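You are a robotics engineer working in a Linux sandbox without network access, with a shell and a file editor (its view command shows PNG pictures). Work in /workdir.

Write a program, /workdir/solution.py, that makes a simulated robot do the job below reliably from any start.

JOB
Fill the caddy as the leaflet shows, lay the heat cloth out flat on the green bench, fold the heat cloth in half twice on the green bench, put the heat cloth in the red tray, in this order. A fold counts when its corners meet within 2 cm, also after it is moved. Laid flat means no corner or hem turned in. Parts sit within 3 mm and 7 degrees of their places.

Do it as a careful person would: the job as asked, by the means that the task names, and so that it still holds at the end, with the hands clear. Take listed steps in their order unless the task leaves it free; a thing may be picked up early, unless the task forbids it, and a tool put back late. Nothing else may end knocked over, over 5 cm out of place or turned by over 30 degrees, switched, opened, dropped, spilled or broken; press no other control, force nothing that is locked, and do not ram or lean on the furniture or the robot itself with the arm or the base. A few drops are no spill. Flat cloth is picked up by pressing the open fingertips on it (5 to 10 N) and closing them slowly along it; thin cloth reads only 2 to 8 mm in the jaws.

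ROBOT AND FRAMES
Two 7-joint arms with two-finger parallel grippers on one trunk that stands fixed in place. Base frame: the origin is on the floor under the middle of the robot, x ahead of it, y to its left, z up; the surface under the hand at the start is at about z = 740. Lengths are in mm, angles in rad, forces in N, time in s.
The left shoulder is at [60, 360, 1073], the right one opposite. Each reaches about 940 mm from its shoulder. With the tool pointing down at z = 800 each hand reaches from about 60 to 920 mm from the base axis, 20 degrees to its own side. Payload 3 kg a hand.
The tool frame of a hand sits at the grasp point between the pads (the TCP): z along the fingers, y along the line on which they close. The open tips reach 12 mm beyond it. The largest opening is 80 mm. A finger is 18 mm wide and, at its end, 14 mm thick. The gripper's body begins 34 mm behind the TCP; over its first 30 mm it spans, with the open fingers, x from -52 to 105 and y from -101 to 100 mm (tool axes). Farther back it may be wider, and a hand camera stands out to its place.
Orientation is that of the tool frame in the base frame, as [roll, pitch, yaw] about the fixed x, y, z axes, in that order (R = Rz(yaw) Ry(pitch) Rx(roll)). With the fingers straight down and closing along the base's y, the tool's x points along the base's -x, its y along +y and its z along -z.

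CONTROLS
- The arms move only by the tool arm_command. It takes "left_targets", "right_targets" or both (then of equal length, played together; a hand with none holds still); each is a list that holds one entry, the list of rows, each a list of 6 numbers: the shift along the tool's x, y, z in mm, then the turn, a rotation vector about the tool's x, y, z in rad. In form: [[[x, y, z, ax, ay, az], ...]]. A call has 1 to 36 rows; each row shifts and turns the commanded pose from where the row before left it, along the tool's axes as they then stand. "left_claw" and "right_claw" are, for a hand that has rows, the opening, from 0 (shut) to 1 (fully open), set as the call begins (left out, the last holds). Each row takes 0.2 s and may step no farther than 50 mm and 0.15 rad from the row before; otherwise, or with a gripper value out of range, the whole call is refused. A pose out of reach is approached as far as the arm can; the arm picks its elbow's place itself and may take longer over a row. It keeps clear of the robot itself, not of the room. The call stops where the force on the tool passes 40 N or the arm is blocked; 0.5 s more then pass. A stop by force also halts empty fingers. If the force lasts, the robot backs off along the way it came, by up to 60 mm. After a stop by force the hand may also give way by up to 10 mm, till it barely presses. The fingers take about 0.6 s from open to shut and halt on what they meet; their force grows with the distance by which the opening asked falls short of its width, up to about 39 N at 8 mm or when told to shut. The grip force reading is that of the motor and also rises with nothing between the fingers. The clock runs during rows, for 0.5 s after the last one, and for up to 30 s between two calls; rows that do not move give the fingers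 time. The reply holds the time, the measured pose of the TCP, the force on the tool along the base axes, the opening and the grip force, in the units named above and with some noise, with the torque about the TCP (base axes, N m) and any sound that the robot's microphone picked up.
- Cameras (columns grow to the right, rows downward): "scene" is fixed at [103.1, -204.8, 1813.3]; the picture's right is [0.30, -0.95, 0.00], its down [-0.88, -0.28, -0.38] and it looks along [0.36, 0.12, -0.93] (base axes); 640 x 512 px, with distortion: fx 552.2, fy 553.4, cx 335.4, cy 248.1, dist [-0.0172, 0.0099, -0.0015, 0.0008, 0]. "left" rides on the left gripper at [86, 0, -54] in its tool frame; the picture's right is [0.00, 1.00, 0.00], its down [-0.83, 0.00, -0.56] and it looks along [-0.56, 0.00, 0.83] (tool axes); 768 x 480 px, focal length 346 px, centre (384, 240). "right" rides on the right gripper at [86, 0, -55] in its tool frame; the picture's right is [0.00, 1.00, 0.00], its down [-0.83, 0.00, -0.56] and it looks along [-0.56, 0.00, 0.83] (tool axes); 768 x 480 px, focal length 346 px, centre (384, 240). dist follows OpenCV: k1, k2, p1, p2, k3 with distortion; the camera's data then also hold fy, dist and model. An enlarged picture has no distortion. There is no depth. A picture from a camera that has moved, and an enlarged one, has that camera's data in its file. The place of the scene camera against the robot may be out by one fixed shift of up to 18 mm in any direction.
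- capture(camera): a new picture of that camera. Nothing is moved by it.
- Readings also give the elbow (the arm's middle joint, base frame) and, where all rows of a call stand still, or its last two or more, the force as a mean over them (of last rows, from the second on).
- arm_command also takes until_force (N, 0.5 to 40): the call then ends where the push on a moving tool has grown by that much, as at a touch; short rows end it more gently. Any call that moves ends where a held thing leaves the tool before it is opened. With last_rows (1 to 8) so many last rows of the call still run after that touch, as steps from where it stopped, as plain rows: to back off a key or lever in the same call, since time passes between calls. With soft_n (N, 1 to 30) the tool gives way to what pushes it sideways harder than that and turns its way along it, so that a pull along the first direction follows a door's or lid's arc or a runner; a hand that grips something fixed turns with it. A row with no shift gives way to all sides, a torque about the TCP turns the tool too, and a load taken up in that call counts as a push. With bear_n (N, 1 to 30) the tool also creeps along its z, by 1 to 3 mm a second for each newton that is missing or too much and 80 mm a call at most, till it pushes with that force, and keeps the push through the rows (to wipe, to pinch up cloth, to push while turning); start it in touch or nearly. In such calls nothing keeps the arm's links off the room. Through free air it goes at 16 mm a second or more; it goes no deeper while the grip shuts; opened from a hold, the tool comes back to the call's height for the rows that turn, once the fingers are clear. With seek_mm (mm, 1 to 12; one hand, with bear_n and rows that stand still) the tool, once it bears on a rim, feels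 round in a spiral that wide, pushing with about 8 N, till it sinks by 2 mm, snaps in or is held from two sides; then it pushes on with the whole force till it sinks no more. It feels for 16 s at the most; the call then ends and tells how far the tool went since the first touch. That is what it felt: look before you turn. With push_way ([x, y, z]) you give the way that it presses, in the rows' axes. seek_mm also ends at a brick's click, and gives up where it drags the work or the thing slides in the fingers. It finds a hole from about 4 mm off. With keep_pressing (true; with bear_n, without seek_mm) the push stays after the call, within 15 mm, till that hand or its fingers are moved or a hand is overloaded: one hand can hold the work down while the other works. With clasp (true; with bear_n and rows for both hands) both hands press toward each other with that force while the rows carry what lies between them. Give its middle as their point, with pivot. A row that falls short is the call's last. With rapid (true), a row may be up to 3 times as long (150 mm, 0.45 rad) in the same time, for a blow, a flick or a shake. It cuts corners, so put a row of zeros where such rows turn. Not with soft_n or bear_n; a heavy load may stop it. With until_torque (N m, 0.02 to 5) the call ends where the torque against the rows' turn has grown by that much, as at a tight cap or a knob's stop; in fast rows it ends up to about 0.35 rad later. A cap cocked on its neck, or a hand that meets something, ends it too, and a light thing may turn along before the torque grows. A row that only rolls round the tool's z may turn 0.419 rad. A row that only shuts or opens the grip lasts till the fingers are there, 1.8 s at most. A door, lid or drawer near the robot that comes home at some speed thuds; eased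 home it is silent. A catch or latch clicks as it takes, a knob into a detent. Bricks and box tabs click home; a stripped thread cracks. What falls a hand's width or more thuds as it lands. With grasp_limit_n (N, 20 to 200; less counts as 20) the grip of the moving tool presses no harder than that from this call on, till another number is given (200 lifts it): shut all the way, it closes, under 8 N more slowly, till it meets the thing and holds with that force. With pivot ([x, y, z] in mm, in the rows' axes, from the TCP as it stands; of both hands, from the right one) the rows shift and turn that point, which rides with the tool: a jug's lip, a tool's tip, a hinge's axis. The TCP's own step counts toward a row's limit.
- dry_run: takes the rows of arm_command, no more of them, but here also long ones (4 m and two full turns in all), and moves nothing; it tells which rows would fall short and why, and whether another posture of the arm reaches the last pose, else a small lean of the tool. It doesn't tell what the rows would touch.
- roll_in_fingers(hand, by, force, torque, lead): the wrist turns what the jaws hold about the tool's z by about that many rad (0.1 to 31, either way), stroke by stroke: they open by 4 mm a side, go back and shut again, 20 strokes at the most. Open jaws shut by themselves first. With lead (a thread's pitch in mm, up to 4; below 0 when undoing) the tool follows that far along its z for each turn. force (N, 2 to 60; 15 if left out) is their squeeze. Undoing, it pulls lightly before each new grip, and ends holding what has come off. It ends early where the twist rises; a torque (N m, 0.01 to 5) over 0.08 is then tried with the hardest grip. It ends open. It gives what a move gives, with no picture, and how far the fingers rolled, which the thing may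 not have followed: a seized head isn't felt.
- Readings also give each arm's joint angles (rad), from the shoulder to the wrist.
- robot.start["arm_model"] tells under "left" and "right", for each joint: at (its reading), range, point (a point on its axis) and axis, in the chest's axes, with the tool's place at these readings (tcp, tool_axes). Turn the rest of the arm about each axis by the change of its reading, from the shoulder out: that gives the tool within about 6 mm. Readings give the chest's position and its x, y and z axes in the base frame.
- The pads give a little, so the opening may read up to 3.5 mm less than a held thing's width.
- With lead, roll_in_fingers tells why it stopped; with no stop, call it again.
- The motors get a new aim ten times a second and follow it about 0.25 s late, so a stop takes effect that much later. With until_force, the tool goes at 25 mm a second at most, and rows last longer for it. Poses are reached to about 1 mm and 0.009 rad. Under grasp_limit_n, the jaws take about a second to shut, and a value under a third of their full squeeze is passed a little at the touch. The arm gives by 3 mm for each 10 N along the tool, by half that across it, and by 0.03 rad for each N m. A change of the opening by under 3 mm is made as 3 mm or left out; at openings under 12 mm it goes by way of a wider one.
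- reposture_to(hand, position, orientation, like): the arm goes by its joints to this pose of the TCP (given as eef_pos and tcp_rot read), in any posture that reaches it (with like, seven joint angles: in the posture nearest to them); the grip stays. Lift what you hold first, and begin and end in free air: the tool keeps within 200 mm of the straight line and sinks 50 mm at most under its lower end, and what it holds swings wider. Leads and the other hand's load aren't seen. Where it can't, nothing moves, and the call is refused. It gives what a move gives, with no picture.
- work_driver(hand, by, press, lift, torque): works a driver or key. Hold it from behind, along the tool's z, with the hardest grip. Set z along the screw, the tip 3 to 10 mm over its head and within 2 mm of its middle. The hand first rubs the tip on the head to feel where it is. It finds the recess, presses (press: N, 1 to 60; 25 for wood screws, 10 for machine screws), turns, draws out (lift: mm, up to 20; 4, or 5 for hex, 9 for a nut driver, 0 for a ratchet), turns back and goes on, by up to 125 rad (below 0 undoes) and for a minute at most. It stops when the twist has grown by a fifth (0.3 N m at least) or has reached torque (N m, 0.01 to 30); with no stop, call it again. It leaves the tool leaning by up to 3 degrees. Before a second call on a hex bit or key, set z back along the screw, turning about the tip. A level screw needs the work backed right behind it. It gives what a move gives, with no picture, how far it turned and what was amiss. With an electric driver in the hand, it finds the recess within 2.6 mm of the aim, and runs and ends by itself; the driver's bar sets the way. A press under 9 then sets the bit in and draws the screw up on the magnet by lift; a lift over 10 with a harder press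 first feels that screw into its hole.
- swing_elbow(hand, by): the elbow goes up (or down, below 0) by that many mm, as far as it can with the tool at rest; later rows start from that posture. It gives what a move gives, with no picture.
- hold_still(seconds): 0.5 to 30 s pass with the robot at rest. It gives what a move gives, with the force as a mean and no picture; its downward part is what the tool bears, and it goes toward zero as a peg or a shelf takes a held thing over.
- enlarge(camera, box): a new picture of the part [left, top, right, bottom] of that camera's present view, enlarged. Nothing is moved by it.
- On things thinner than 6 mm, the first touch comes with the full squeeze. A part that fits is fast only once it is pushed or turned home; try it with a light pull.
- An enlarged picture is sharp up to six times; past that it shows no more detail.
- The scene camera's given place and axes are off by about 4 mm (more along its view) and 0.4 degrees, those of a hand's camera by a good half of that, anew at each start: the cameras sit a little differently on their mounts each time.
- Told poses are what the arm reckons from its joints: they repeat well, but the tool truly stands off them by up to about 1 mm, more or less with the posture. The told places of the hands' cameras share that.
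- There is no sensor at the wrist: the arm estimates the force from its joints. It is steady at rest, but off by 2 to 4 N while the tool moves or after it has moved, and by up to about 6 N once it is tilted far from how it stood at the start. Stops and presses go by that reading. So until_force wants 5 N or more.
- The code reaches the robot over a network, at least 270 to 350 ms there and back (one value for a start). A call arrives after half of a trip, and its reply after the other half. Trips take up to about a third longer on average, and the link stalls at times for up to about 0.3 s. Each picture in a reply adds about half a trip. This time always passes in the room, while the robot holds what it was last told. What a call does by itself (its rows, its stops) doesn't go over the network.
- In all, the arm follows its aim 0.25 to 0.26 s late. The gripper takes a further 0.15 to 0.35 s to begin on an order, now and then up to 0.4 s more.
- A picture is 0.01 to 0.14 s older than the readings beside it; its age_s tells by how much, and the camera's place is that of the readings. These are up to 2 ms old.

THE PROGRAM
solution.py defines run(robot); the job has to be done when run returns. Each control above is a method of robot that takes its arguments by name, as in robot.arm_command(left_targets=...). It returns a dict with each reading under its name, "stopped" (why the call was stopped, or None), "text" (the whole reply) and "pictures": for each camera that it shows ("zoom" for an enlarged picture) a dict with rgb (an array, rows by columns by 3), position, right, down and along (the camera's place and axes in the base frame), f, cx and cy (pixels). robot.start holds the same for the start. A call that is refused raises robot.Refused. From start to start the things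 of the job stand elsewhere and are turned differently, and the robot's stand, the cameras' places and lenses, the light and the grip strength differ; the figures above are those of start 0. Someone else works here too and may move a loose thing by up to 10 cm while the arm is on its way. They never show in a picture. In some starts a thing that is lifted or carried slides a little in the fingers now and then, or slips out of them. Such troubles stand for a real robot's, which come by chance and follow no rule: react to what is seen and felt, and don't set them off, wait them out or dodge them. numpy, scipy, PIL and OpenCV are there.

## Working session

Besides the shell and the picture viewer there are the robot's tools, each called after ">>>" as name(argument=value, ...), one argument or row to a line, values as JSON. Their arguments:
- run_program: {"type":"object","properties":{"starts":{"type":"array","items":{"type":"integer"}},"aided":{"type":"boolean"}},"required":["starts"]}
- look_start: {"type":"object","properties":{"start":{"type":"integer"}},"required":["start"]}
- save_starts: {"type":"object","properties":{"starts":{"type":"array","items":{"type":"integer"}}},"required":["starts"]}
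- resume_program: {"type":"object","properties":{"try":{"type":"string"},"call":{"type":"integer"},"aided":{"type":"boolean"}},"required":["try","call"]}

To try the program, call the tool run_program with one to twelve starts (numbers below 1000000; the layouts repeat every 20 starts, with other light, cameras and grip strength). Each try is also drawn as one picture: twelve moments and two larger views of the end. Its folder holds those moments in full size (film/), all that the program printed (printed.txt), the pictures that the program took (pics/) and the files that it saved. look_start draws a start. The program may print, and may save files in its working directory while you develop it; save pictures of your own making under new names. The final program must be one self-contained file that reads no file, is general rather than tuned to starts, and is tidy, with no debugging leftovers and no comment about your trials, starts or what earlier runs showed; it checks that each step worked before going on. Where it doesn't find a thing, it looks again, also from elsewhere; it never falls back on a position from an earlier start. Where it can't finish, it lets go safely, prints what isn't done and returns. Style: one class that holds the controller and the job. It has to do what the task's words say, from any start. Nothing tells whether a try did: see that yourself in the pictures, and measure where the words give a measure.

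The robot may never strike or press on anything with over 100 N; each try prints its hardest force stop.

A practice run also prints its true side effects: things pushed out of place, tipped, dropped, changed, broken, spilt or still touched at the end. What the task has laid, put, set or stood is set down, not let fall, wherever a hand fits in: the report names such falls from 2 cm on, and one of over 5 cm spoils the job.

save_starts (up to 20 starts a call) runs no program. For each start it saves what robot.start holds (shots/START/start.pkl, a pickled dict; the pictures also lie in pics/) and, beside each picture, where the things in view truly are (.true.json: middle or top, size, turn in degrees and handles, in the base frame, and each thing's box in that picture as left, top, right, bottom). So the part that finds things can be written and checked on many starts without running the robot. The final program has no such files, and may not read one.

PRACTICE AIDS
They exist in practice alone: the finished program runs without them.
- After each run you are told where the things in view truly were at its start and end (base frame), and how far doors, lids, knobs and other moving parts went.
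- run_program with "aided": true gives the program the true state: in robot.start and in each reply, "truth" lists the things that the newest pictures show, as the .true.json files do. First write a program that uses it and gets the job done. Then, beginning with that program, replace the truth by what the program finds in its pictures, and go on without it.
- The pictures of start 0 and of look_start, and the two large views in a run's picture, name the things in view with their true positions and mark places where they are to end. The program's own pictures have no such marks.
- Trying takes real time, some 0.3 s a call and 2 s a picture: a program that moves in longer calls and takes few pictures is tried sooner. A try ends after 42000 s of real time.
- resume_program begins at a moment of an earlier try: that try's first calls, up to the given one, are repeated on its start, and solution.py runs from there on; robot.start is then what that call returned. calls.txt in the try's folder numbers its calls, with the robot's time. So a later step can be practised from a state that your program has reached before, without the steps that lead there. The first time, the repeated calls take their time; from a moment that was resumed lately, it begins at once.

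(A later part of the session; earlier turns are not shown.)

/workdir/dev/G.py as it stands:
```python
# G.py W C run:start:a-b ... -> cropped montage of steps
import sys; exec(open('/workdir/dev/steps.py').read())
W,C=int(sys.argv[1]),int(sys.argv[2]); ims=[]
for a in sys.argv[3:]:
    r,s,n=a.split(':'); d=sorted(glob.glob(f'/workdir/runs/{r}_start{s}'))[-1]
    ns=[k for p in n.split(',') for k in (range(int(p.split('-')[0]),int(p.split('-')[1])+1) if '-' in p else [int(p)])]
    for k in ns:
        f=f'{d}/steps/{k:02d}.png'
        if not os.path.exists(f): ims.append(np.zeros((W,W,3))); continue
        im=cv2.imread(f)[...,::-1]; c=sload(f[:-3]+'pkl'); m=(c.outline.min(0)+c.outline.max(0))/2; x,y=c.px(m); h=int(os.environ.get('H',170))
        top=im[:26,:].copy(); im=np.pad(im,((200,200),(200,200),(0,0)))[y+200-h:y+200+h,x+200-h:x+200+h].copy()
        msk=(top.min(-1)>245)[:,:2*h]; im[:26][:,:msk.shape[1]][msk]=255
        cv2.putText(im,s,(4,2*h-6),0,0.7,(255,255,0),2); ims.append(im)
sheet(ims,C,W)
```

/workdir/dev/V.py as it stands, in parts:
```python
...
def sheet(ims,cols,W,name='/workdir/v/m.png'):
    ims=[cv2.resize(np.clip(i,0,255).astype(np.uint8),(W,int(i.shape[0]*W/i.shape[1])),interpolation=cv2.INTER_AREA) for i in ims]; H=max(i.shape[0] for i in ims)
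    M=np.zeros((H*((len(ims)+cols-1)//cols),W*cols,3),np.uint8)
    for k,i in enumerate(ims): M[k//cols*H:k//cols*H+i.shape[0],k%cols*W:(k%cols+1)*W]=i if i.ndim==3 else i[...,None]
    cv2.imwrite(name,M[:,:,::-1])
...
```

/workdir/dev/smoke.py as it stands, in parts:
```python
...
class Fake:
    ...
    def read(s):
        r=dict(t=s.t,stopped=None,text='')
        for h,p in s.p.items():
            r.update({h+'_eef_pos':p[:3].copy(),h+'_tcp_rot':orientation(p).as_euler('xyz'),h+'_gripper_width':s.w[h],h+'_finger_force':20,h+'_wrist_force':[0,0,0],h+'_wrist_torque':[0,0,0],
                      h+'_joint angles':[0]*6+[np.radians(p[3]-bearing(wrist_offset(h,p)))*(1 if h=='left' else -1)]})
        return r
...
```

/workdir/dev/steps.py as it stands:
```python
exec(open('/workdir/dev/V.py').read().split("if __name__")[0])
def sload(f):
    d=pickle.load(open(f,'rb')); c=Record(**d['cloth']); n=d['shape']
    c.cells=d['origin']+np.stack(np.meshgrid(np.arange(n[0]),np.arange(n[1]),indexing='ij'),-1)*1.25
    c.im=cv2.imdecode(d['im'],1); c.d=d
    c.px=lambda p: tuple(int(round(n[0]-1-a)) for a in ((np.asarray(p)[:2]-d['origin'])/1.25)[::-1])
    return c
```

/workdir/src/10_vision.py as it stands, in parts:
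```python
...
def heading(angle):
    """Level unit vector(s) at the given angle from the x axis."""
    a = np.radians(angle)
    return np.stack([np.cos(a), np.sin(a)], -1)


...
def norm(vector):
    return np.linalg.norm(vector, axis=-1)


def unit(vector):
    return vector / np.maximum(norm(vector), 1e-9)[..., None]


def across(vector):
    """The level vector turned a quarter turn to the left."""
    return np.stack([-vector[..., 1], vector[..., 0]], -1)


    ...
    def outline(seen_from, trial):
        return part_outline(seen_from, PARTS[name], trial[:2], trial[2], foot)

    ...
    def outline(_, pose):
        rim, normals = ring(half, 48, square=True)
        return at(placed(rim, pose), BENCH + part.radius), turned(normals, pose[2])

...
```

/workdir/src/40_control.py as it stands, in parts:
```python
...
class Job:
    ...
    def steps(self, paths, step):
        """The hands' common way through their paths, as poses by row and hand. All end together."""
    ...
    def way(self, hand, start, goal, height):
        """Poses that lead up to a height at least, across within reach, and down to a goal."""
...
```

```bash
cd /workdir && cat > dev/Q2.py <<'E'
# Q2.py GLOB: corner offsets (along crease normal outward | along spine normal outward | z) through fold 2, relative to IB
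import sys,re; exec(open('/workdir/dev/steps.py').read())
for d in sorted(glob.glob('/workdir/runs/'+sys.argv[1])):
    L=open(d+'/log.txt').read().split('\n')
    for f in sorted(glob.glob(d+'/steps/*.pkl')):
        c=sload(f); p=c.d['plan']; T=c.d['truth']
        if not T or not hasattr(p,'twist'): continue
        C=np.array(T['own_corners']); n=int(f[-6:-4]); nm=d.split('/')[-1]
        pi=list(p.pinches.values())[0]; u=heading(pi.along); v=-across(u)*np.sign(p.twist)
        R=np.c_[(C[:,:2]-pi.place)@u+17,(C[:,:2]-pi.place)@v,C[:,2]-741]
        b=np.flatnonzero(R[:,1]>0); t=np.flatnonzero(R[:,1]<0)
        if len(b)!=2 or R[:,0].min()<140: continue
        ib=b[R[b,2].argmin()]; it=[k for k in t if (k-ib)%2][0]
        if R[ib,2]+R[it,2]>R[:,2].sum()/2: ib=b[b!=ib][0]; it=t[t!=it][0]
        o=[b[b!=ib][0],ib,it,t[t!=it][0]]
        print(nm,n,list(p.poses),'tw',p.twist,'pitch',list(p.poses.values())[0][4],'half',R[o].T.round().astype(int).tolist())
        i=[k for k,l in enumerate(L) if f'STEP {n} ' in l][0]
        for l in L[i+1:i+14]:
            m=re.search(r'(folding \[[\d.]+\]|quartered|FOLDED|drawn).*?\((\[\[.*\]\]), (\[\d+\])',l)
            if m:
                X=np.array(eval(m[2]),float)[o]; X[:,:2]-=X[1,:2]
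                print('   ',m[1][:14].ljust(14),(-X[:,:2]@heading(p.place[2]+p.twist)).round().astype(int),(-X[:,:2]@heading(p.place[2]-p.twist)).round().astype(int),X[:,2].astype(int),m[3])
E
python dev/Q2.py '089_*'; python dev/Q2.py '088_start1[23][126]'; python dev/Q2.py '08[27]_*'
```

```text
089_start135 7 ['right'] tw 45.0 pitch -22.0 half [[165, 158, 163, 165], [176, 170, -164, -155], [3, 1, 0, 2]]
    folding [4.1]  [11  0 -7 -3] [  7   0  -9 -29] [53 53 51 59] [40]
    folding [3.6]  [-12   0  10   4] [-2  0  8 36] [18 19 17 27] [42]
    folding [3.6]  [-10   0  12  -9] [ 2  0  0 16] [0 0 1 5] [26]
    folding [3.8]  [-11   0   5 -17] [ 4  0  1 16] [0 0 1 4] [27]
    quartered      [ -9   0   6 -17] [ 4  0  0 14] [0 0 1 5] [27]
    FOLDED         [ -9   0   6 -17] [ 4  0  0 14] [0 0 1 5] [27]
    FOLDED         [ -9   0   6 -17] [ 4  0  0 14] [0 0 1 5] [27]
089_start136 10 ['right'] tw -45.0 pitch 22.0 half [[166, 163, 161, 165], [173, 174, -160, -162], [1, 0, 0, 2]]
    folding [3.6]  [ 10   0  -6 -11] [ -2   0  -7 -23] [54 49 55 53] [30]
    folding [3.6]  [-15   0   4   8] [ 4  0 11 31] [18 15 21 20] [35]
    folding [3.6]  [-23   0  -2  -6] [ 5  0  3 18] [0 0 1 3] [23]
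    folding [3.6]  [-20   0  -5 -12] [ 7  0  3 14] [1 0 4 5] [21]
    quartered      [-18   0  -4  -9] [ 8  0  3 14] [1 0 3 5] [20]
    FOLDED         [-18   0  -4  -9] [ 8  0  3 14] [1 0 3 5] [20]
089_start141 15 ['right'] tw -45.0 pitch 22.0 half [[168, 165, 163, 167], [171, 168, -168, -165], [1, 0, 0, 0]]
089_start142 7 ['left'] tw 45.0 pitch -22.0 half [[167, 161, 162, 168], [164, 161, -172, -171], [0, 0, 0, 1]]
    folding [3.1]  [-17   0   6   3] [ 0  0  1 15] [51 55 48 51] [25]
    folding [3.1]  [-17   0   6   5] [ 5  0  0 15] [16 20 13 17] [24]
    folding [3.1]  [-15   0  11   2] [ 8  0  4 13] [0 0 0 5] [26]
    folding [3.4]  [-13   0   8  -2] [ 9  0  4 12] [0 0 0 7] [22]
    quartered      [-15   0   7  -4] [ 8  0  4 11] [0 0 0 7] [22]
    FOLDED         [-15   0   7  -4] [ 8  0  4 11] [0 0 0 7] [22]
089_start143 18 ['right'] tw -45.0 pitch -22.0 half [[164, 162, 160, 161], [171, 170, -167, -164], [13, 0, 0, 12]]
    folding [3.4]  [-26   0   2  17] [-8  0 -2  6] [59 52 51 60] [45]
    folding [3.4]  [-27   0   3  13] [-11   0  -2  11] [24 17 17 25] [46]
    folding [3.4]  [-26   0   7   2] [-30   0   2   7] [ 0  0  1 13] [48]
    folding [3.6]  [-24   0   1 -10] [-31   0   2   3] [ 0  1  2 15] [41]
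    quartered      [-23   0   0 -10] [-32   0   2   3] [ 0  1  2 15] [41]
    FOLDED         [-23   0   0 -10] [-32   0   2   3] [ 0  1  2 15] [41]
089_start144 11 ['right'] tw 45.0 pitch -22.0 half [[162, 158, 165, 166], [172, 170, -166, -161], [1, 0, 4, 3]]
    folding [3.8]  [18  0 -4  3] [ 16   0  -3 -17] [56 52 52 57] [36]
    folding [3.6]  [-23   0   5   0] [-21   0   1  22] [25 20 18 25] [49]
    folding [3.6]  [-21   0   8  -7] [-14   0   1  17] [0 0 2 0] [33]
    folding [4.1]  [-16   0   3 -17] [-13   0   2  17] [0 0 4 1] [30]
    quartered      [-17   0   2 -18] [-13   0   2  14] [0 0 4 2] [27]
    FOLDED         [-17   0   2 -18] [-13   0   2  14] [0 0 4 2] [27]
088_start121 7 ['right'] tw -45.0 pitch 22.0 half [[163, 163, 155, 161], [169, 162, -176, -165], [4, 0, 0, 1]]
    folding [3.6]  [ 13   0 -12  -7] [ 5  0  5 -6] [54 52 50 57] [25]
    folding [3.4]  [-18   0  14   6] [-6  0  4 10] [22 19 17 24] [33]
    folding [3.4]  [-12   0  16   6] [1 0 2 8] [0 0 0 2] [28]
    folding [3.4]  [-13   0   9  -2] [2 0 1 6] [0 0 0 3] [22]
    quartered      [-13   0   9  -1] [2 0 0 6] [0 0 0 3] [22]
    FOLDED         [-13   0   9  -1] [2 0 0 6] [0 0 0 3] [22]
088_start126 9 ['right'] tw -45.0 pitch 22.0 half [[163, 159, 160, 167], [173, 165, -162, -163], [1, 0, 3, 6]]
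    folding [3.9]  [-4  0 14 36] [ 3  0 -1 15] [54 57 56 58] [42]
    folding [3.9]  [-7  0 12 26] [ 2  0  4 29] [19 22 21 24] [43]
    folding [3.9]  [-8  0 10  4] [ 1  0 -6  6] [0 1 5 6] [19]
    folding [3.9]  [-8  0  5 -3] [ 1  0 -6  6] [0 1 5 7] [15]
    quartered      [-7  0  6 -2] [ 0  0 -7  5] [0 1 5 7] [16]
    FOLDED         [-7  0  6 -2] [ 0  0 -7  5] [0 1 5 7] [16]
088_start132 10 ['right'] tw -45.0 pitch -22.0 half [[164, 160, 159, 164], [170, 167, -169, -162], [7, 0, 0, 0]]
    folding [5.0]  [-24   0   3   6] [-13   0 -15   1] [53 51 52 59] [34]
    folding [5.0]  [-20   0   6   3] [-17   0 -10   7] [20 18 18 26] [34]
    folding [5.0]  [-10   0  14  -1] [-1  0 -8  0] [0 1 2 2] [25]
    folding [5.0]  [-9  0  8 -8] [-1  0 -7  0] [0 0 2 3] [18]
    quartered      [-8  0  9 -8] [-1  0 -8 -1] [0 0 2 3] [19]
    FOLDED         [-8  0  9 -8] [-1  0 -8 -1] [0 0 2 3] [19]
087_start116 3 ['right'] tw 45.0 pitch -22.0 half [[161, 158, 159, 163], [168, 162, -173, -166], [1, 0, 0, 1]]
    folding [4.4]  [-18   0  11   8] [-1  0  9 26] [57 57 50 58] [38]
    folding [4.4]  [-15   0  12  15] [ 5  0  5 22] [23 23 17 24] [34]
    folding [4.4]  [-14   0  13   3] [9 0 3 9] [1 0 0 3] [27]
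    folding [4.6]  [-14   0  10  -1] [9 0 4 9] [1 0 1 4] [24]
    quartered      [-14   0  10   0] [9 0 4 9] [1 0 1 4] [24]
    FOLDED         [-14   0  10   0] [9 0 4 9] [1 0 1 4] [24]
```

```bash
cd /workdir; for s in 138 134 141 140; do echo == $s; awk '/halve to/{n++} n==1' runs/089_start$s/log.txt | awk '/FOLDED/{print; exit} {print}' | cut -c1-230; done; echo; for s in 135 136 142 144 143; do echo == $s; awk '/halve to/{n++} n==1' runs/089_start$s/log.txt | awk '/FOLDED/{exit} {print}' | cut -c1-200; done
```

```text
== 138
[707] halve to [510.   -70.   198.95] [ 333.42 -341.67]
[720] pinch [('right', (755.5), 1.9, 30.7), ('left', (755.3), 0.0, 28.1)]
[738] pinch [('left', (754.7), 0.0, 11.3)]
[753] pinch [('left', (755.9), 2.4, 42.2)]
[756] folding [1.9, 2.4] ('', [44, 48])
[760] folding [1.9, 2.4] ('', [41, 42])
[763] folding [1.9, 2.4] ('', [33, 55])
[765] folding [1.9, 2.4] ('', [30, 49])
[774] ironed [((754.9), ([0.8, 0.9, 4.2])), ((754.1), ([1.1, 1.2, 3. ]))] ('', [28, 47])
[796] cloth (([522.06, -69.01]), (0.5505337465564738))
[796] FOLDED 330.0 [160.74 188.52 330.7  366.14] [ 2.06  7.44 10.75 33.39] [12.0, 10.0, 6.0, 6.0] ('', [28, 47])
== 134
[949] halve to [490.   -90.   178.16] [-327.75  346.45]
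[962] pinch [('right', (755.6), 0.0, 27.7), ('left', (755.4), 2.3, 34.4)]
[977] pinch [('right', (755.4), 2.3, 34.9)]
[981] folding [2.3, 2.3] ('', [29, 42])
[985] folding [2.3, 2.3] ('', [32, 42])
[988] folding [2.3, 2.3] ('', [33, 40])
[990] folding [2.3, 2.7] ('', [31, 41])
[1000] ironed [((754.7), ([0.7, 0.4, 4.1])), ((754.9), ([ 1.8, -2.2,  2.3]))] ('', [29, 40])
[1021] cloth (([495.77, -91.02]), (0.541652318640955))
[1021] FOLDED 330.0 [164.98 175.88 337.74 355.55] [ 2.48  9.84 19.86 21.47] [11.0, 7.0, 3.0, 6.0] ('', [29, 40])
== 141
[541] halve to [490.   -70.   183.51] [ 324.52 -340.82]
[553] pinch [('right', (755.4), 2.3, 30.6), ('left', (755.9), 2.3, 32.2)]
[557] folding [2.3, 2.3] ('', [26, 46])
[560] folding [2.3, 2.3] ('', [26, 52])
[563] folding [2.3, 2.3] ('', [37, 43])
[565] folding [2.3, 2.3] ('', [34, 51])
[574] ironed [((755.0), ([ 0.1, -0.5,  4.4])), ((754.9), ([-0.2,  0.3,  3.7]))] ('', [34, 51])
[596] cloth (([493.11, -69.93]), (0.5649104683195593))
[596] FOLDED 330.0 [177.05 180.65 339.26 350.4 ] [ 6.62  4.49  6.34 17.89] [9.0, 7.0, 3.0, 3.0] ('', [35, 51])
== 140
[778] halve to [510.   -70.    24.56] [-331.94  335.49]
[790] pinch [('right', (756.1), 0.0, 33.1), ('left', (756.5), 2.2, 43.3)]
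[805] pinch [('right', (755.6), 2.2, 43.3)]
[808] folding [2.2, 2.2] ('', [6, 40])
[812] folding [2.2, 2.2] ('', [7, 36])
[815] folding [2.2, 2.2] ('', [11, 21])
[817] folding [2.2, 2.5] ('', [11, 20])
[831] ironed [((755.0), ([0.5, 1.9, 5. ])), ((756.5), ([-1.9, -0.9,  5.1]))] ('', [9, 20])
[852] cloth (([574.6 , -98.35]), (0.5173754591368228))
[862] cloth (([573.74, -97.38]), (0.5139175849403123))
[862] FOLDED 330.0 [162.44 173.61 334.04 339.29] [ 4.31  4.11 29.32  4.38] [5.0, 7.0, 35.0, 10.0] ('', [8, 23])

== 135
[619] halve to [490.   -70.     5.22] [-333.32  343.4 ]
[631] pinch [('right', (754.4), 2.5, 31.1), ('left', (755.7), 2.4, 31.1)]
[635] folding [2.5, 2.4] ('', [16, 19])
[639] folding [2.5, 2.4] ('', [19, 19])
[642] folding [2.5, 2.4] ('', [10, 12])
[644] folding [2.5, 2.5] ('', [10, 11])
[653] ironed [((755.0), ([-3.3,  1.5,  4.2])), ((755.0), ([-0.8, -1.3,  5. ]))] ('', [10, 10])
[674] cloth (([490.26, -69.39]), (0.5258120982552801))
== 136
[774] halve to [490.   -70.   185.97] [328.66 334.79]
[787] pinch [('right', (754.5), 2.6, 26.3), ('left', (755.7), 2.6, 30.4)]
[790] folding [2.6, 2.6] ('', [15, 19])
[794] folding [2.6, 2.6] ('', [15, 22])
[796] folding [2.6, 2.6] ('', [4, 5])
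[798] folding [2.6, 2.3] ('', [4, 6])
[808] ironed [((755.5), ([0.7, 0.7, 4.3])), ((754.7), ([1.5, 1.7, 1.9]))] ('', [3, 5])
[828] cloth (([490.92, -70.  ]), (0.5191115702479339))
== 142
[534] halve to [530.    10.   182.96] [ 331.13 -334.54]
[546] pinch [('right', (754.9), 2.3, 40.1), ('left', (754.2), 2.3, 40.1)]
[550] folding [2.3, 2.3] ('', [14, 19])
[553] folding [2.3, 2.3] ('', [18, 22])
[556] folding [2.3, 2.3] ('', [7, 8])
[558] folding [2.3, 2.3] ('', [6, 9])
[567] ironed [((754.9), ([-0.4,  0.6, -0.2])), ((755.1), ([ 1. , -1. ,  3.4]))] ('', [5, 8])
[588] cloth (([531.78,   9.27]), (0.5286673553719008))
== 144
[778] halve to [ 570.   -150.      0.26] [-328.67  332.01]
[790] pinch [('right', (755.9), 2.5, 23.8), ('left', (753.7), 2.2, 24.0)]
[794] folding [2.5, 2.2] ('', [8, 8])
[797] folding [2.5, 2.2] ('', [6, 9])
[800] folding [2.5, 2.2] ('', [6, 8])
[802] folding [2.5, 2.2] ('', [5, 5])
[811] ironed [((754.5), ([ 1.1, -0.6,  1.9])), ((755.1), ([-1.1, -0.4,  4. ]))] ('', [5, 5])
[832] cloth (([ 565.34, -147.74]), (0.5234303259871441))
== 143
[1260] halve to [490.   -10.    -1.76] [-334.51 -335.56]
[1273] pinch [('right', (757.2), 2.4, 44.2), ('left', (754.8), 2.4, 38.5)]
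[1277] folding [2.4, 2.4] ('', [29, 44])
[1281] folding [2.4, 2.4] ('', [28, 45])
[1284] folding [2.4, 2.4] ('', [12, 15])
[1286] folding [2.4, 2.4] ('', [13, 13])
[1295] ironed [((755.0), ([-0.6,  0.1,  2.9])), ((755.2), ([1.2, 0. , 5.1]))] ('', [12, 13])
[1316] cloth (([486.4 , -11.59]), (0.5265151515151515))
```

```bash
cd /workdir && cat > dev/A1.py <<'E'
# A1.py GLOB: aim errors of fold 1 and their outcome
import sys,re; exec(open('/workdir/dev/steps.py').read())
for d in sorted(glob.glob('/workdir/runs/'+sys.argv[1])):
    L=open(d+'/log.txt').read().split('\n')
    for f in sorted(glob.glob(d+'/steps/*.pkl')):
        c=sload(f); p=c.d['plan']; T=c.d['truth']
        if not T or not hasattr(p,'turn'): continue
        C=np.array(T['own_corners']); n=int(f[-6:-4]); nm=d.split('_start')[-1]; out=[]
        for h in ('left','right'):
            pi=p.pinches[h]; M=(C+np.roll(C,-1,0))[:,:2]/2; k=norm(M-pi.place).argmin(); way=unit((C[k-3]-C[k])[:2]); way*=np.sign(way@heading(p.place[2]-p.turn))
            out.append(f"{h[0]} e={(pi.place-M[k])@way:5.1f} in={abs((pi.place-M[k])@across(way)):4.1f} len={norm(C[k-3]-C[k]):.0f} p={p.poses[h][4]:3.0f} y={p.poses[h][3]:4.0f}")
        i=[k for k,l in enumerate(L) if f'STEP {n} ' in l][0]; res=[]
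        for l in L[i+1:i+18]:
            if 'pinch' in l: res.append(re.sub(r"[()' ]|ight|eft",'',l.split('pinch')[1]))
            if 'ironed' in l: res.append(l.split("(")[-1][:-1].replace("'', ",''))
            if 'FOLDED' in l or 'STEP' in l: break
        print(nm,n,' | '.join(out),'z',(C[:,2]-741).astype(int),*res)
E
python dev/A1.py '08[89]_*' | cut -c1-250
```

```text
134 10 l e=  4.8 in=14.2 len=318 p=  0 y= -92 | r e= -7.1 in=12.5 len=332 p=  0 y=  88 z [ 2  0  7 16] [r,755.6,0.0,27.7,l,755.4,2.3,34.4] [r,755.4,2.3,34.9] [29, 40]
135 5 l e= -1.1 in=16.1 len=335 p=  0 y= -85 | r e= -0.3 in= 9.6 len=330 p=  0 y=  95 z [0 0 0 0] [r,754.4,2.5,31.1,l,755.7,2.4,31.1] [10, 10]
136 8 l e=  1.2 in=18.7 len=332 p=  0 y= -84 | r e=  1.2 in= 8.9 len=329 p=  0 y=  96 z [0 0 0 0] [r,754.5,2.6,26.3,l,755.7,2.6,30.4] [3, 5]
138 6 l e=  1.4 in=13.7 len=324 p=  0 y= -71 | r e=  3.5 in=17.1 len=328 p=  0 y= 109 z [0 0 0 0] [r,755.5,1.9,30.7,l,755.3,0.0,28.1] [l,754.7,0.0,11.3] [l,755.9,2.4,42.2] [28, 47]
138 13 l e= -1.1 in=17.5 len=330 p=  0 y= -75 | r e= -2.9 in=12.9 len=329 p=  0 y= 105 z [0 7 5 8] [r,755.8,2.4,41.8,l,755.2,1.6,42.5] [13, 47]
140 8 l e= -2.4 in=14.4 len=334 p=  0 y= -65 | r e= -5.2 in=15.0 len=322 p=  0 y= 115 z [ 0 10  0  0] [r,756.1,0.0,33.1,l,756.5,2.2,43.3] [r,755.6,2.2,43.3] [9, 20]
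141 5 l e=  7.2 in=10.5 len=336 p=  0 y= -86 | r e=  7.3 in=12.1 len=325 p=  0 y=  94 z [0 0 0 2] [r,755.4,2.3,30.6,l,755.9,2.3,32.2] [34, 51]
141 13 l e=  0.7 in=16.7 len=335 p=  0 y= -90 | r e=  2.4 in=13.0 len=329 p=  0 y=  90 z [0 0 0 0] [r,754.7,2.7,10.8,l,755.4,2.3,41.0] [4, 4]
142 5 l e=  1.6 in=18.7 len=329 p=  0 y= -87 | r e=  1.6 in=10.1 len=327 p=  0 y=  93 z [0 0 0 0] [r,754.9,2.3,40.1,l,754.2,2.3,40.1] [5, 8]
143 16 l e= -2.6 in=12.1 len=332 p=  0 y= -92 | r e=  0.2 in=14.9 len=329 p=  0 y=  88 z [ 9 10  0 16] [r,757.2,2.4,44.2,l,754.8,2.4,38.5] [12, 13]
144 9 l e=  4.5 in=14.9 len=333 p=  0 y= -90 | r e=  1.2 in=12.0 len=334 p=  0 y=  90 z [0 0 0 4] [r,755.9,2.5,23.8,l,753.7,2.2,24.0] [5, 5]
```

```bash
cd /workdir && H=175 python dev/G.py 560 3 089:141:5 089:134:10 089:138:6 089:140:8 089:142:5 089:136:8
```

```text
(no output)
```

View /workdir/v/m.png

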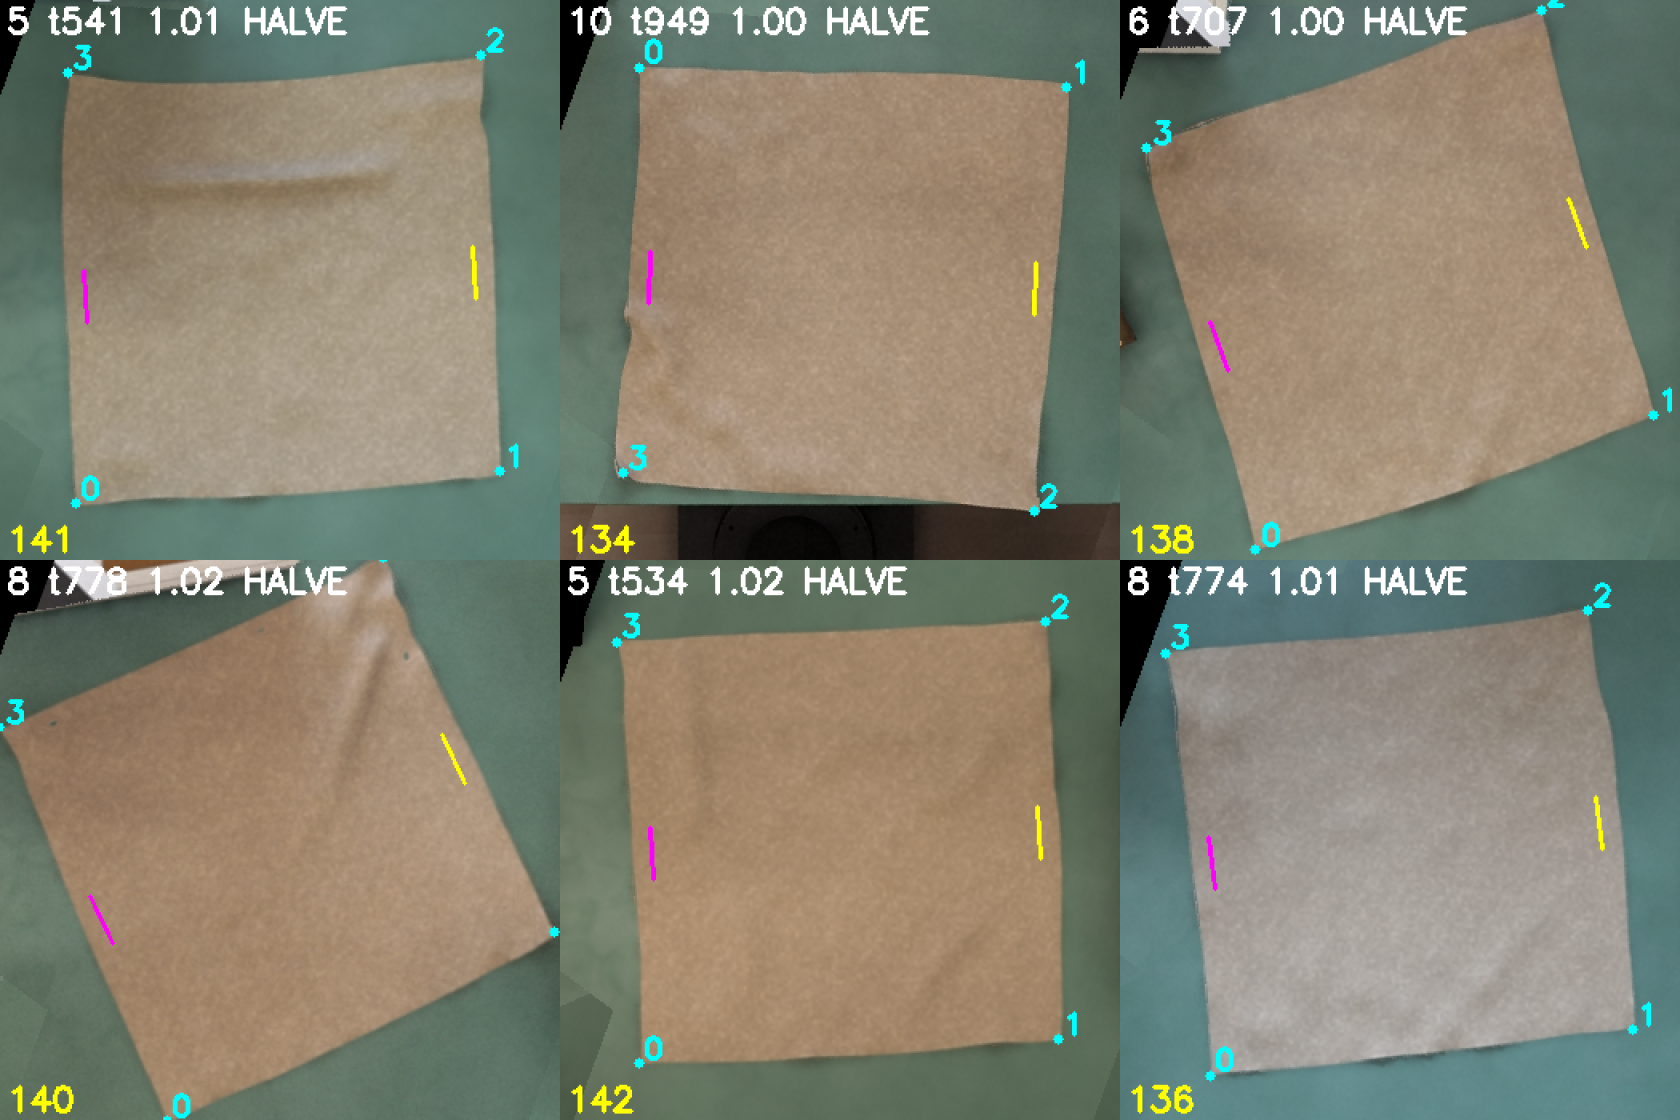

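```bash
cd /workdir
cat > dev/heaps.py <<'E'
exec(open('/workdir/dev/steps.py').read())
HEAPS=['089_start140','089_start141','089_start142','089_start143','089_start144','043_start125','088_start126','088_start127','088_start128','088_start129','088_start130','088_start131','088_start132','089_start133','089_start134','089_start135','089_start136','043_start117','089_start138','089_start139']
def heaps(): return [sload(f'/workdir/runs/{h}/steps/01.pkl') for h in HEAPS]
def crop(c,im,h=135):
    m=(c.outline.min(0)+c.outline.max(0))/2; x,y=c.px(m)
    return np.pad(im,((200,200),(200,200),(0,0)))[y+200-h:y+200+h,x+200-h:x+200+h].copy()
E
cat > /tmp/a.py <<'E'
exec(open('/workdir/dev/heaps.py').read())
ims=[]
for k,c in enumerate(heaps()):
    hm=cv2.applyColorMap(np.uint8(np.clip(c.heights*8,0,255)),cv2.COLORMAP_TURBO)[...,::-1]*c.mask[...,None]
    im=np.ascontiguousarray((0.6*hm[::-1,::-1]+0.5*c.im).clip(0,255).astype(np.uint8))
    for i,p in enumerate(c.d['truth']['own_corners']): cv2.circle(im,c.px(p),3,(255,255,255),-1)
    im=crop(c,im); cv2.putText(im,str(k),(4,20),0,0.7,(255,255,255),2); ims.append(im)
sheet(ims,5,330)
E
python /tmp/a.py
```

```text
(no output)
```

View /workdir/v/m.png

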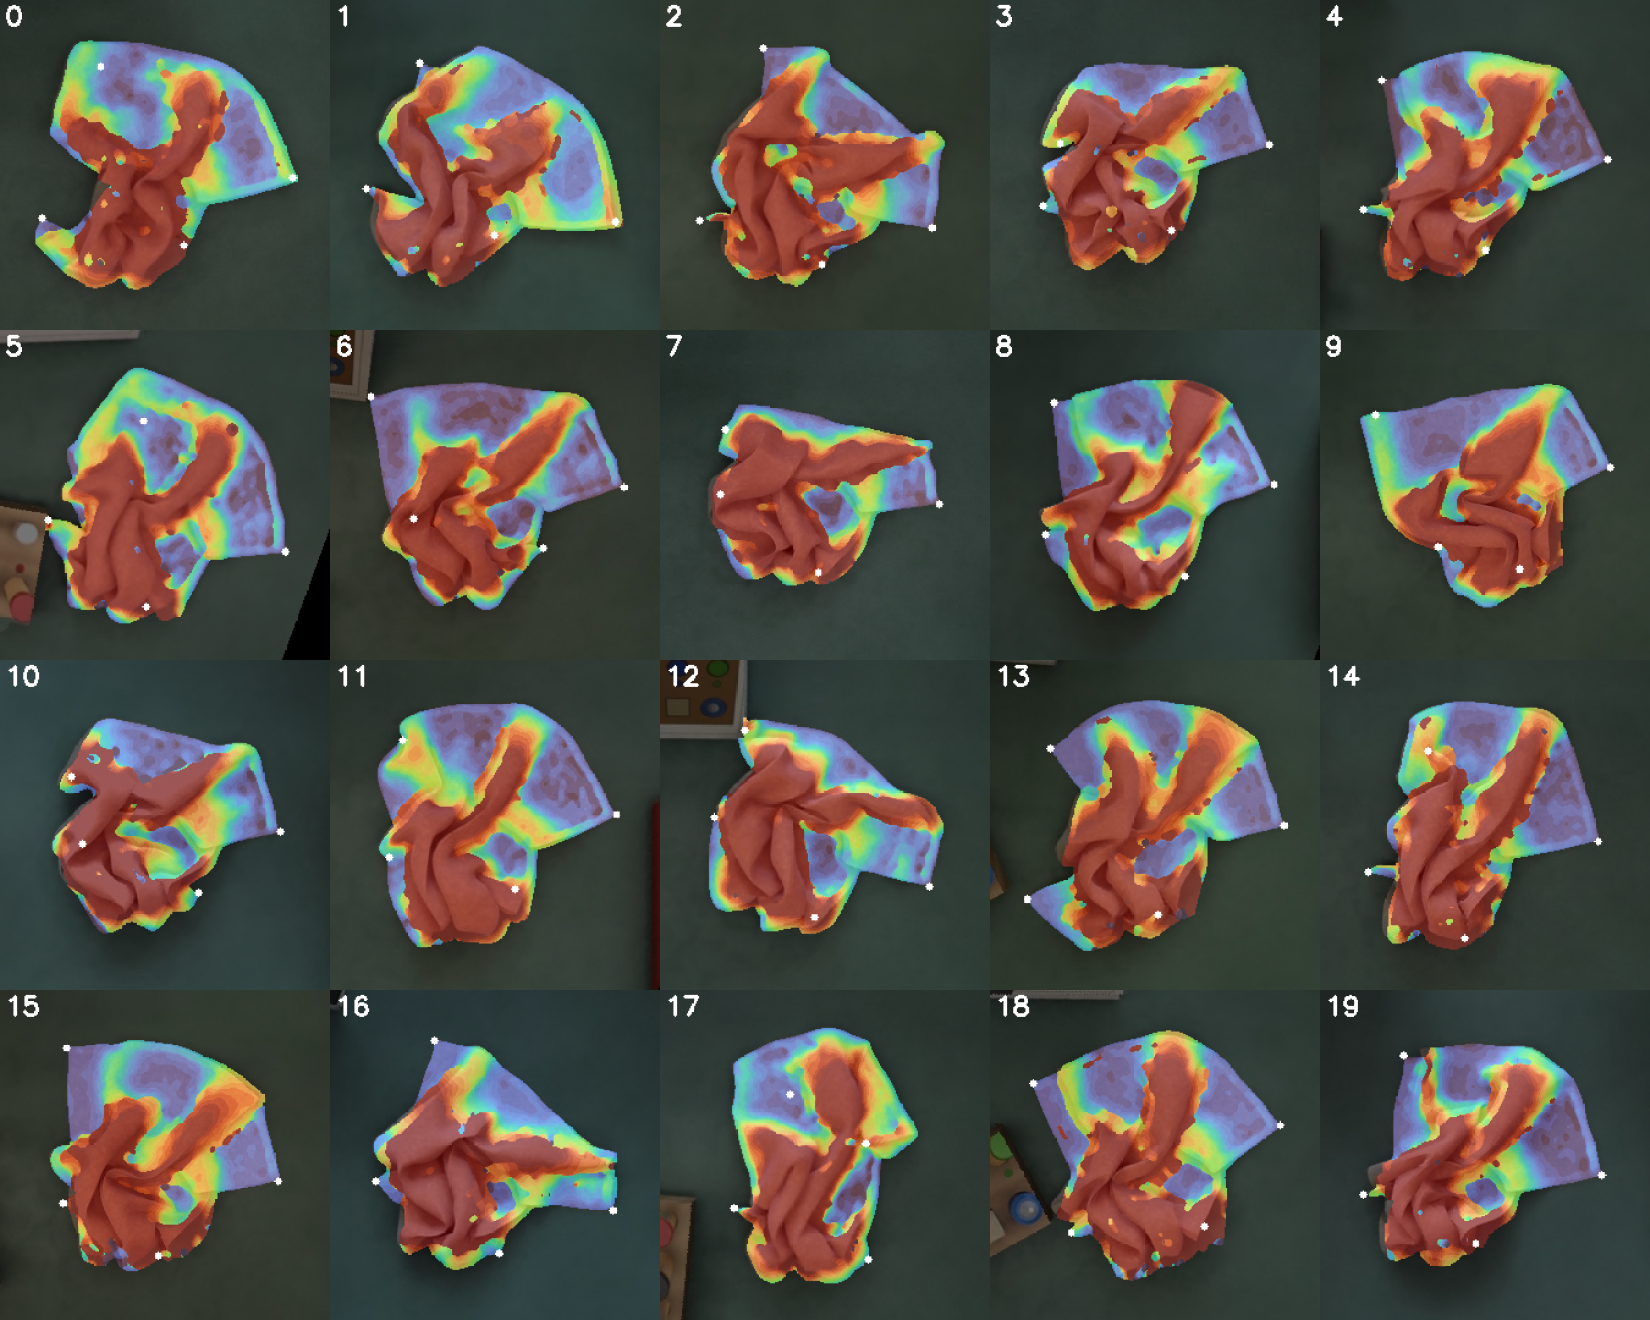

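```bash
cd /workdir && cat > dev/K.py <<'E'
# K.py GLOB: jaw widths by kind of pinch
import sys,re,glob,collections
W=collections.defaultdict(list)
for f in sorted(glob.glob('/workdir/runs/'+sys.argv[1]+'/log.txt')):
    k=None
    for l in open(f):
        if ' kinds ' in l: k=eval(l.split('kinds')[1])
        elif ' pinch ' in l and k:
            for h,z,w,g in eval(l.split('pinch')[1]): W[k[h]].append(w)
            k=None
for k,w in W.items(): print(k,len(w),sorted(w))
E
python dev/K.py '08[89]_*'; cat dev/ed.py; cat dev/smoke.py | head -40; cat build.sh
```

```text
corner 60 [0.0, 0.0, 0.0, 0.0, 1.5, 1.7, 1.9, 1.9, 2.0, 2.0, 2.0, 2.2, 2.2, 2.3, 2.3, 2.3, 2.3, 2.3, 2.3, 2.3, 2.3, 2.3, 2.3, 2.3, 2.3, 2.3, 2.3, 2.4, 2.4, 2.4, 2.4, 2.4, 2.4, 2.4, 2.4, 2.4, 2.4, 2.4, 2.5, 2.5, 2.5, 2.5, 2.5, 2.5, 2.6, 2.6, 2.6, 2.6, 2.6, 2.6, 2.6, 2.7, 2.7, 2.7, 2.7, 3.0, 3.1, 3.1, 3.5, 12.6]
straddle 224 [0.0, 0.0, 0.0, 0.0, 0.0, 0.0, 0.0, 0.0, 0.0, 0.0, 1.3, 1.5, 1.6, 1.7, 1.8, 1.8, 1.8, 1.8, 1.8, 1.8, 1.8, 1.8, 1.8, 1.9, 1.9, 1.9, 1.9, 1.9, 1.9, 1.9, 1.9, 1.9, 1.9, 2.0, 2.0, 2.0, 2.0, 2.0, 2.0, 2.0, 2.0, 2.0, 2.0, 2.0, 2.0, 2.1, 2.1, 2.1, 2.1, 2.1, 2.1, 2.1, 2.1, 2.1, 2.1, 2.1, 2.2, 2.2, 2.2, 2.2, 2.2, 2.2, 2.2, 2.2, 2.2, 2.2, 2.2, 2.3, 2.3, 2.3, 2.3, 2.3, 2.3, 2.3, 2.3, 2.4, 2.4, 2.4, 2.4, 2.4, 2.4, 2.4, 2.4, 2.4, 2.4, 2.4, 2.4, 2.4, 2.4, 2.4, 2.4, 2.4, 2.4, 2.4, 2.4, 2.4, 2.4, 2.4, 2.4, 2.4, 2.4, 2.4, 2.4, 2.4, 2.4, 2.5, 2.5, 2.5, 2.5, 2.5, 2.5, 2.5, 2.6, 2.6, 2.6, 2.6, 2.6, 2.6, 2.6, 2.6, 2.6, 2.6, 2.6, 2.6, 2.6, 2.6, 2.6, 2.6, 2.7, 2.7, 2.7, 2.7, 2.7, 2.7, 2.7, 2.7, 2.7, 2.7, 2.7, 2.7, 2.8, 2.8, 2.8, 2.8, 2.8, 2.8, 2.8, 2.8, 2.9, 2.9, 2.9, 2.9, 2.9, 2.9, 2.9, 2.9, 2.9, 2.9, 2.9, 2.9, 2.9, 2.9, 2.9, 2.9, 2.9, 3.0, 3.0, 3.0, 3.0, 3.0, 3.0, 3.0, 3.1, 3.1, 3.1, 3.1, 3.1, 3.1, 3.1, 3.1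, 3.1, 3.1, 3.1, 3.1, 3.2, 3.2, 3.3, 3.3, 3.3, 3.3, 3.3, 3.4, 3.4, 3.4, 3.4, 3.4, 3.4, 3.4, 3.5, 3.5, 3.5, 3.6, 3.6, 3.7, 3.8, 3.8, 3.8, 3.9, 4.0, 4.0, 4.0, 4.1, 4.2, 4.3, 4.3, 4.5, 4.5, 4.8, 5.8, 5.9, 8.1, 8.6, 8.8, 11.6]
blunt 17 [2.0, 2.2, 2.2, 2.3, 2.6, 2.6, 2.9, 3.0, 3.3, 3.4, 3.6, 4.2, 6.3, 7.0, 7.7, 11.0, 11.7]
retry 24 [0.0, 0.0, 2.0, 2.0, 2.1, 2.2, 2.2, 2.3, 2.3, 2.3, 2.4, 2.4, 2.5, 2.6, 2.7, 2.8, 2.9, 3.1, 3.3, 3.4, 3.5, 4.2, 6.8, 8.0]
upper 15 [0.0, 0.0, 0.0, 0.0, 0.0, 0.0, 0.0, 0.0, 1.9, 1.9, 2.2, 2.3, 4.9, 6.1, 7.8]
def edit(p, *pairs):
    p='/workdir/'+(p if '/' in p else 'src/'+p); s=open(p).read()
    for a,b in pairs:
        assert s.count(a)==1,(p,a,s.count(a)); s=s.replace(a,b)
    open(p,'w').write(s)
def between(p, a, b, new):
    p='/workdir/'+(p if '/' in p else 'src/'+p); s=open(p).read(); i=s.index(a); j=s.index(b,i+1) if b else len(s)
    open(p,'w').write(s[:i]+new+s[j:])
import os,subprocess; subprocess.run(['/workdir/build.sh','run_all']); os.makedirs('/tmp/smoke',exist_ok=True); os.chdir('/tmp/smoke'); open('log.txt','w')
exec(open('/workdir/dev/steps.py').read()); exec(open('/workdir/solution.py').read())
PARKED={'left': tool_pose((400, 330), 1080, -40), 'right': tool_pose((400, -350), 1080, 20)}
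class Fake:
    Refused=KeyError; start={}
    def __init__(s): s.p={h:PARKED[h].copy() for h in PARKED}; s.w={h:80 for h in PARKED}; s.t=0
    def read(s):
        r=dict(t=s.t,stopped=None,text='')
        for h,p in s.p.items():
            r.update({h+'_eef_pos':p[:3].copy(),h+'_tcp_rot':orientation(p).as_euler('xyz'),h+'_gripper_width':s.w[h],h+'_finger_force':20,h+'_wrist_force':[0,0,0],h+'_wrist_torque':[0,0,0],
                      h+'_joint angles':[0]*6+[np.radians(p[3]-bearing(wrist_offset(h,p)))*(1 if h=='left' else -1)]})
        return r
    def arm_command(s,**k):
        for h in s.p:
            rows=k.get(h+'_targets',[[]])[0]; assert len(rows)<=36
            for r in rows:
                r=np.array(r); assert norm(r[:3])<=50 and norm(r[3:])<=0.15,r
                R=orientation(s.p[h]); e=(R*Rotation.from_rotvec(r[3:])*DOWN.inv()).as_euler('ZYX',degrees=True); e[0]=s.p[h][3]+wrap(e[0]-s.p[h][3]); s.p[h]=np.r_[s.p[h][:3]+R.apply(r[:3]),e]
            if h+'_claw' in k: s.w[h]=max(k[h+'_claw']*80,6)
            s.t+=0.2*len(rows)
        return s.read()
    def dry_run(s,**k): return dict(text='every row is in reach')
def fake_job(run):
    job=Job.__new__(Job); job.robot=Fake(); job.readings=job.robot.read(); job.parking=PARKED; job.nv=0; job.missed=[]; job.look=lambda *a: None; vars(job).update(pickle.load(open(f'/workdir/runs/{run}/state.pkl','rb'))); return job
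def rect(pose,a,b):
    cells=grid(np.array(pose[:2])-260,np.array(pose[:2])+260,1.25); mask=gap(box(pose,(-a/2,-b/2),(a/2,b/2)),cells)<0
    return Record(cells=cells,mask=mask,heights=np.float32(mask*1.5),outline=outline_of(mask,cells),centre=np.array(pose[:2]),share=a*b/330**2)
Job.show=lambda s,c,p,t='': s.note(t,p and {h:q.round() for h,q in p.poses.items()})
def _cloth_w(s, **k):
    r=_ac(s, **k)
    for h in s.p:
        if s.w[h]==6: s.w[h]=4.2
    return s.read()
_ac=Fake.arm_command; Fake.arm_command=_cloth_w
if __name__=='__main__':
  for run in sys.argv[1:]:
   for shear in (0.03,-0.03):
    job=fake_job(run); t=time.time(); job.loose=[]; job.tray=job.tray.copy(); job.tray[1]=job.bench[:,1].mean()-378; job.tray_home=job.tray.copy(); job.see_tray=lambda: None; job.truth=lambda: None
    job.square,room=work_square(job.free_room,job.obstacles())
    if room<32: job.tray[1]-=90; job.square,room=work_square(job.free_room,job.obstacles())
#!/bin/bash
# build.sh [dev-run-file]
cd /workdir
if [ -n "$1" ]; then cat src/*.py dev/hooks.py dev/$1.py > solution.py; else cat src/*.py src/final/run.py > solution.py; fi
python -m py_compile solution.py && wc -l solution.py
```

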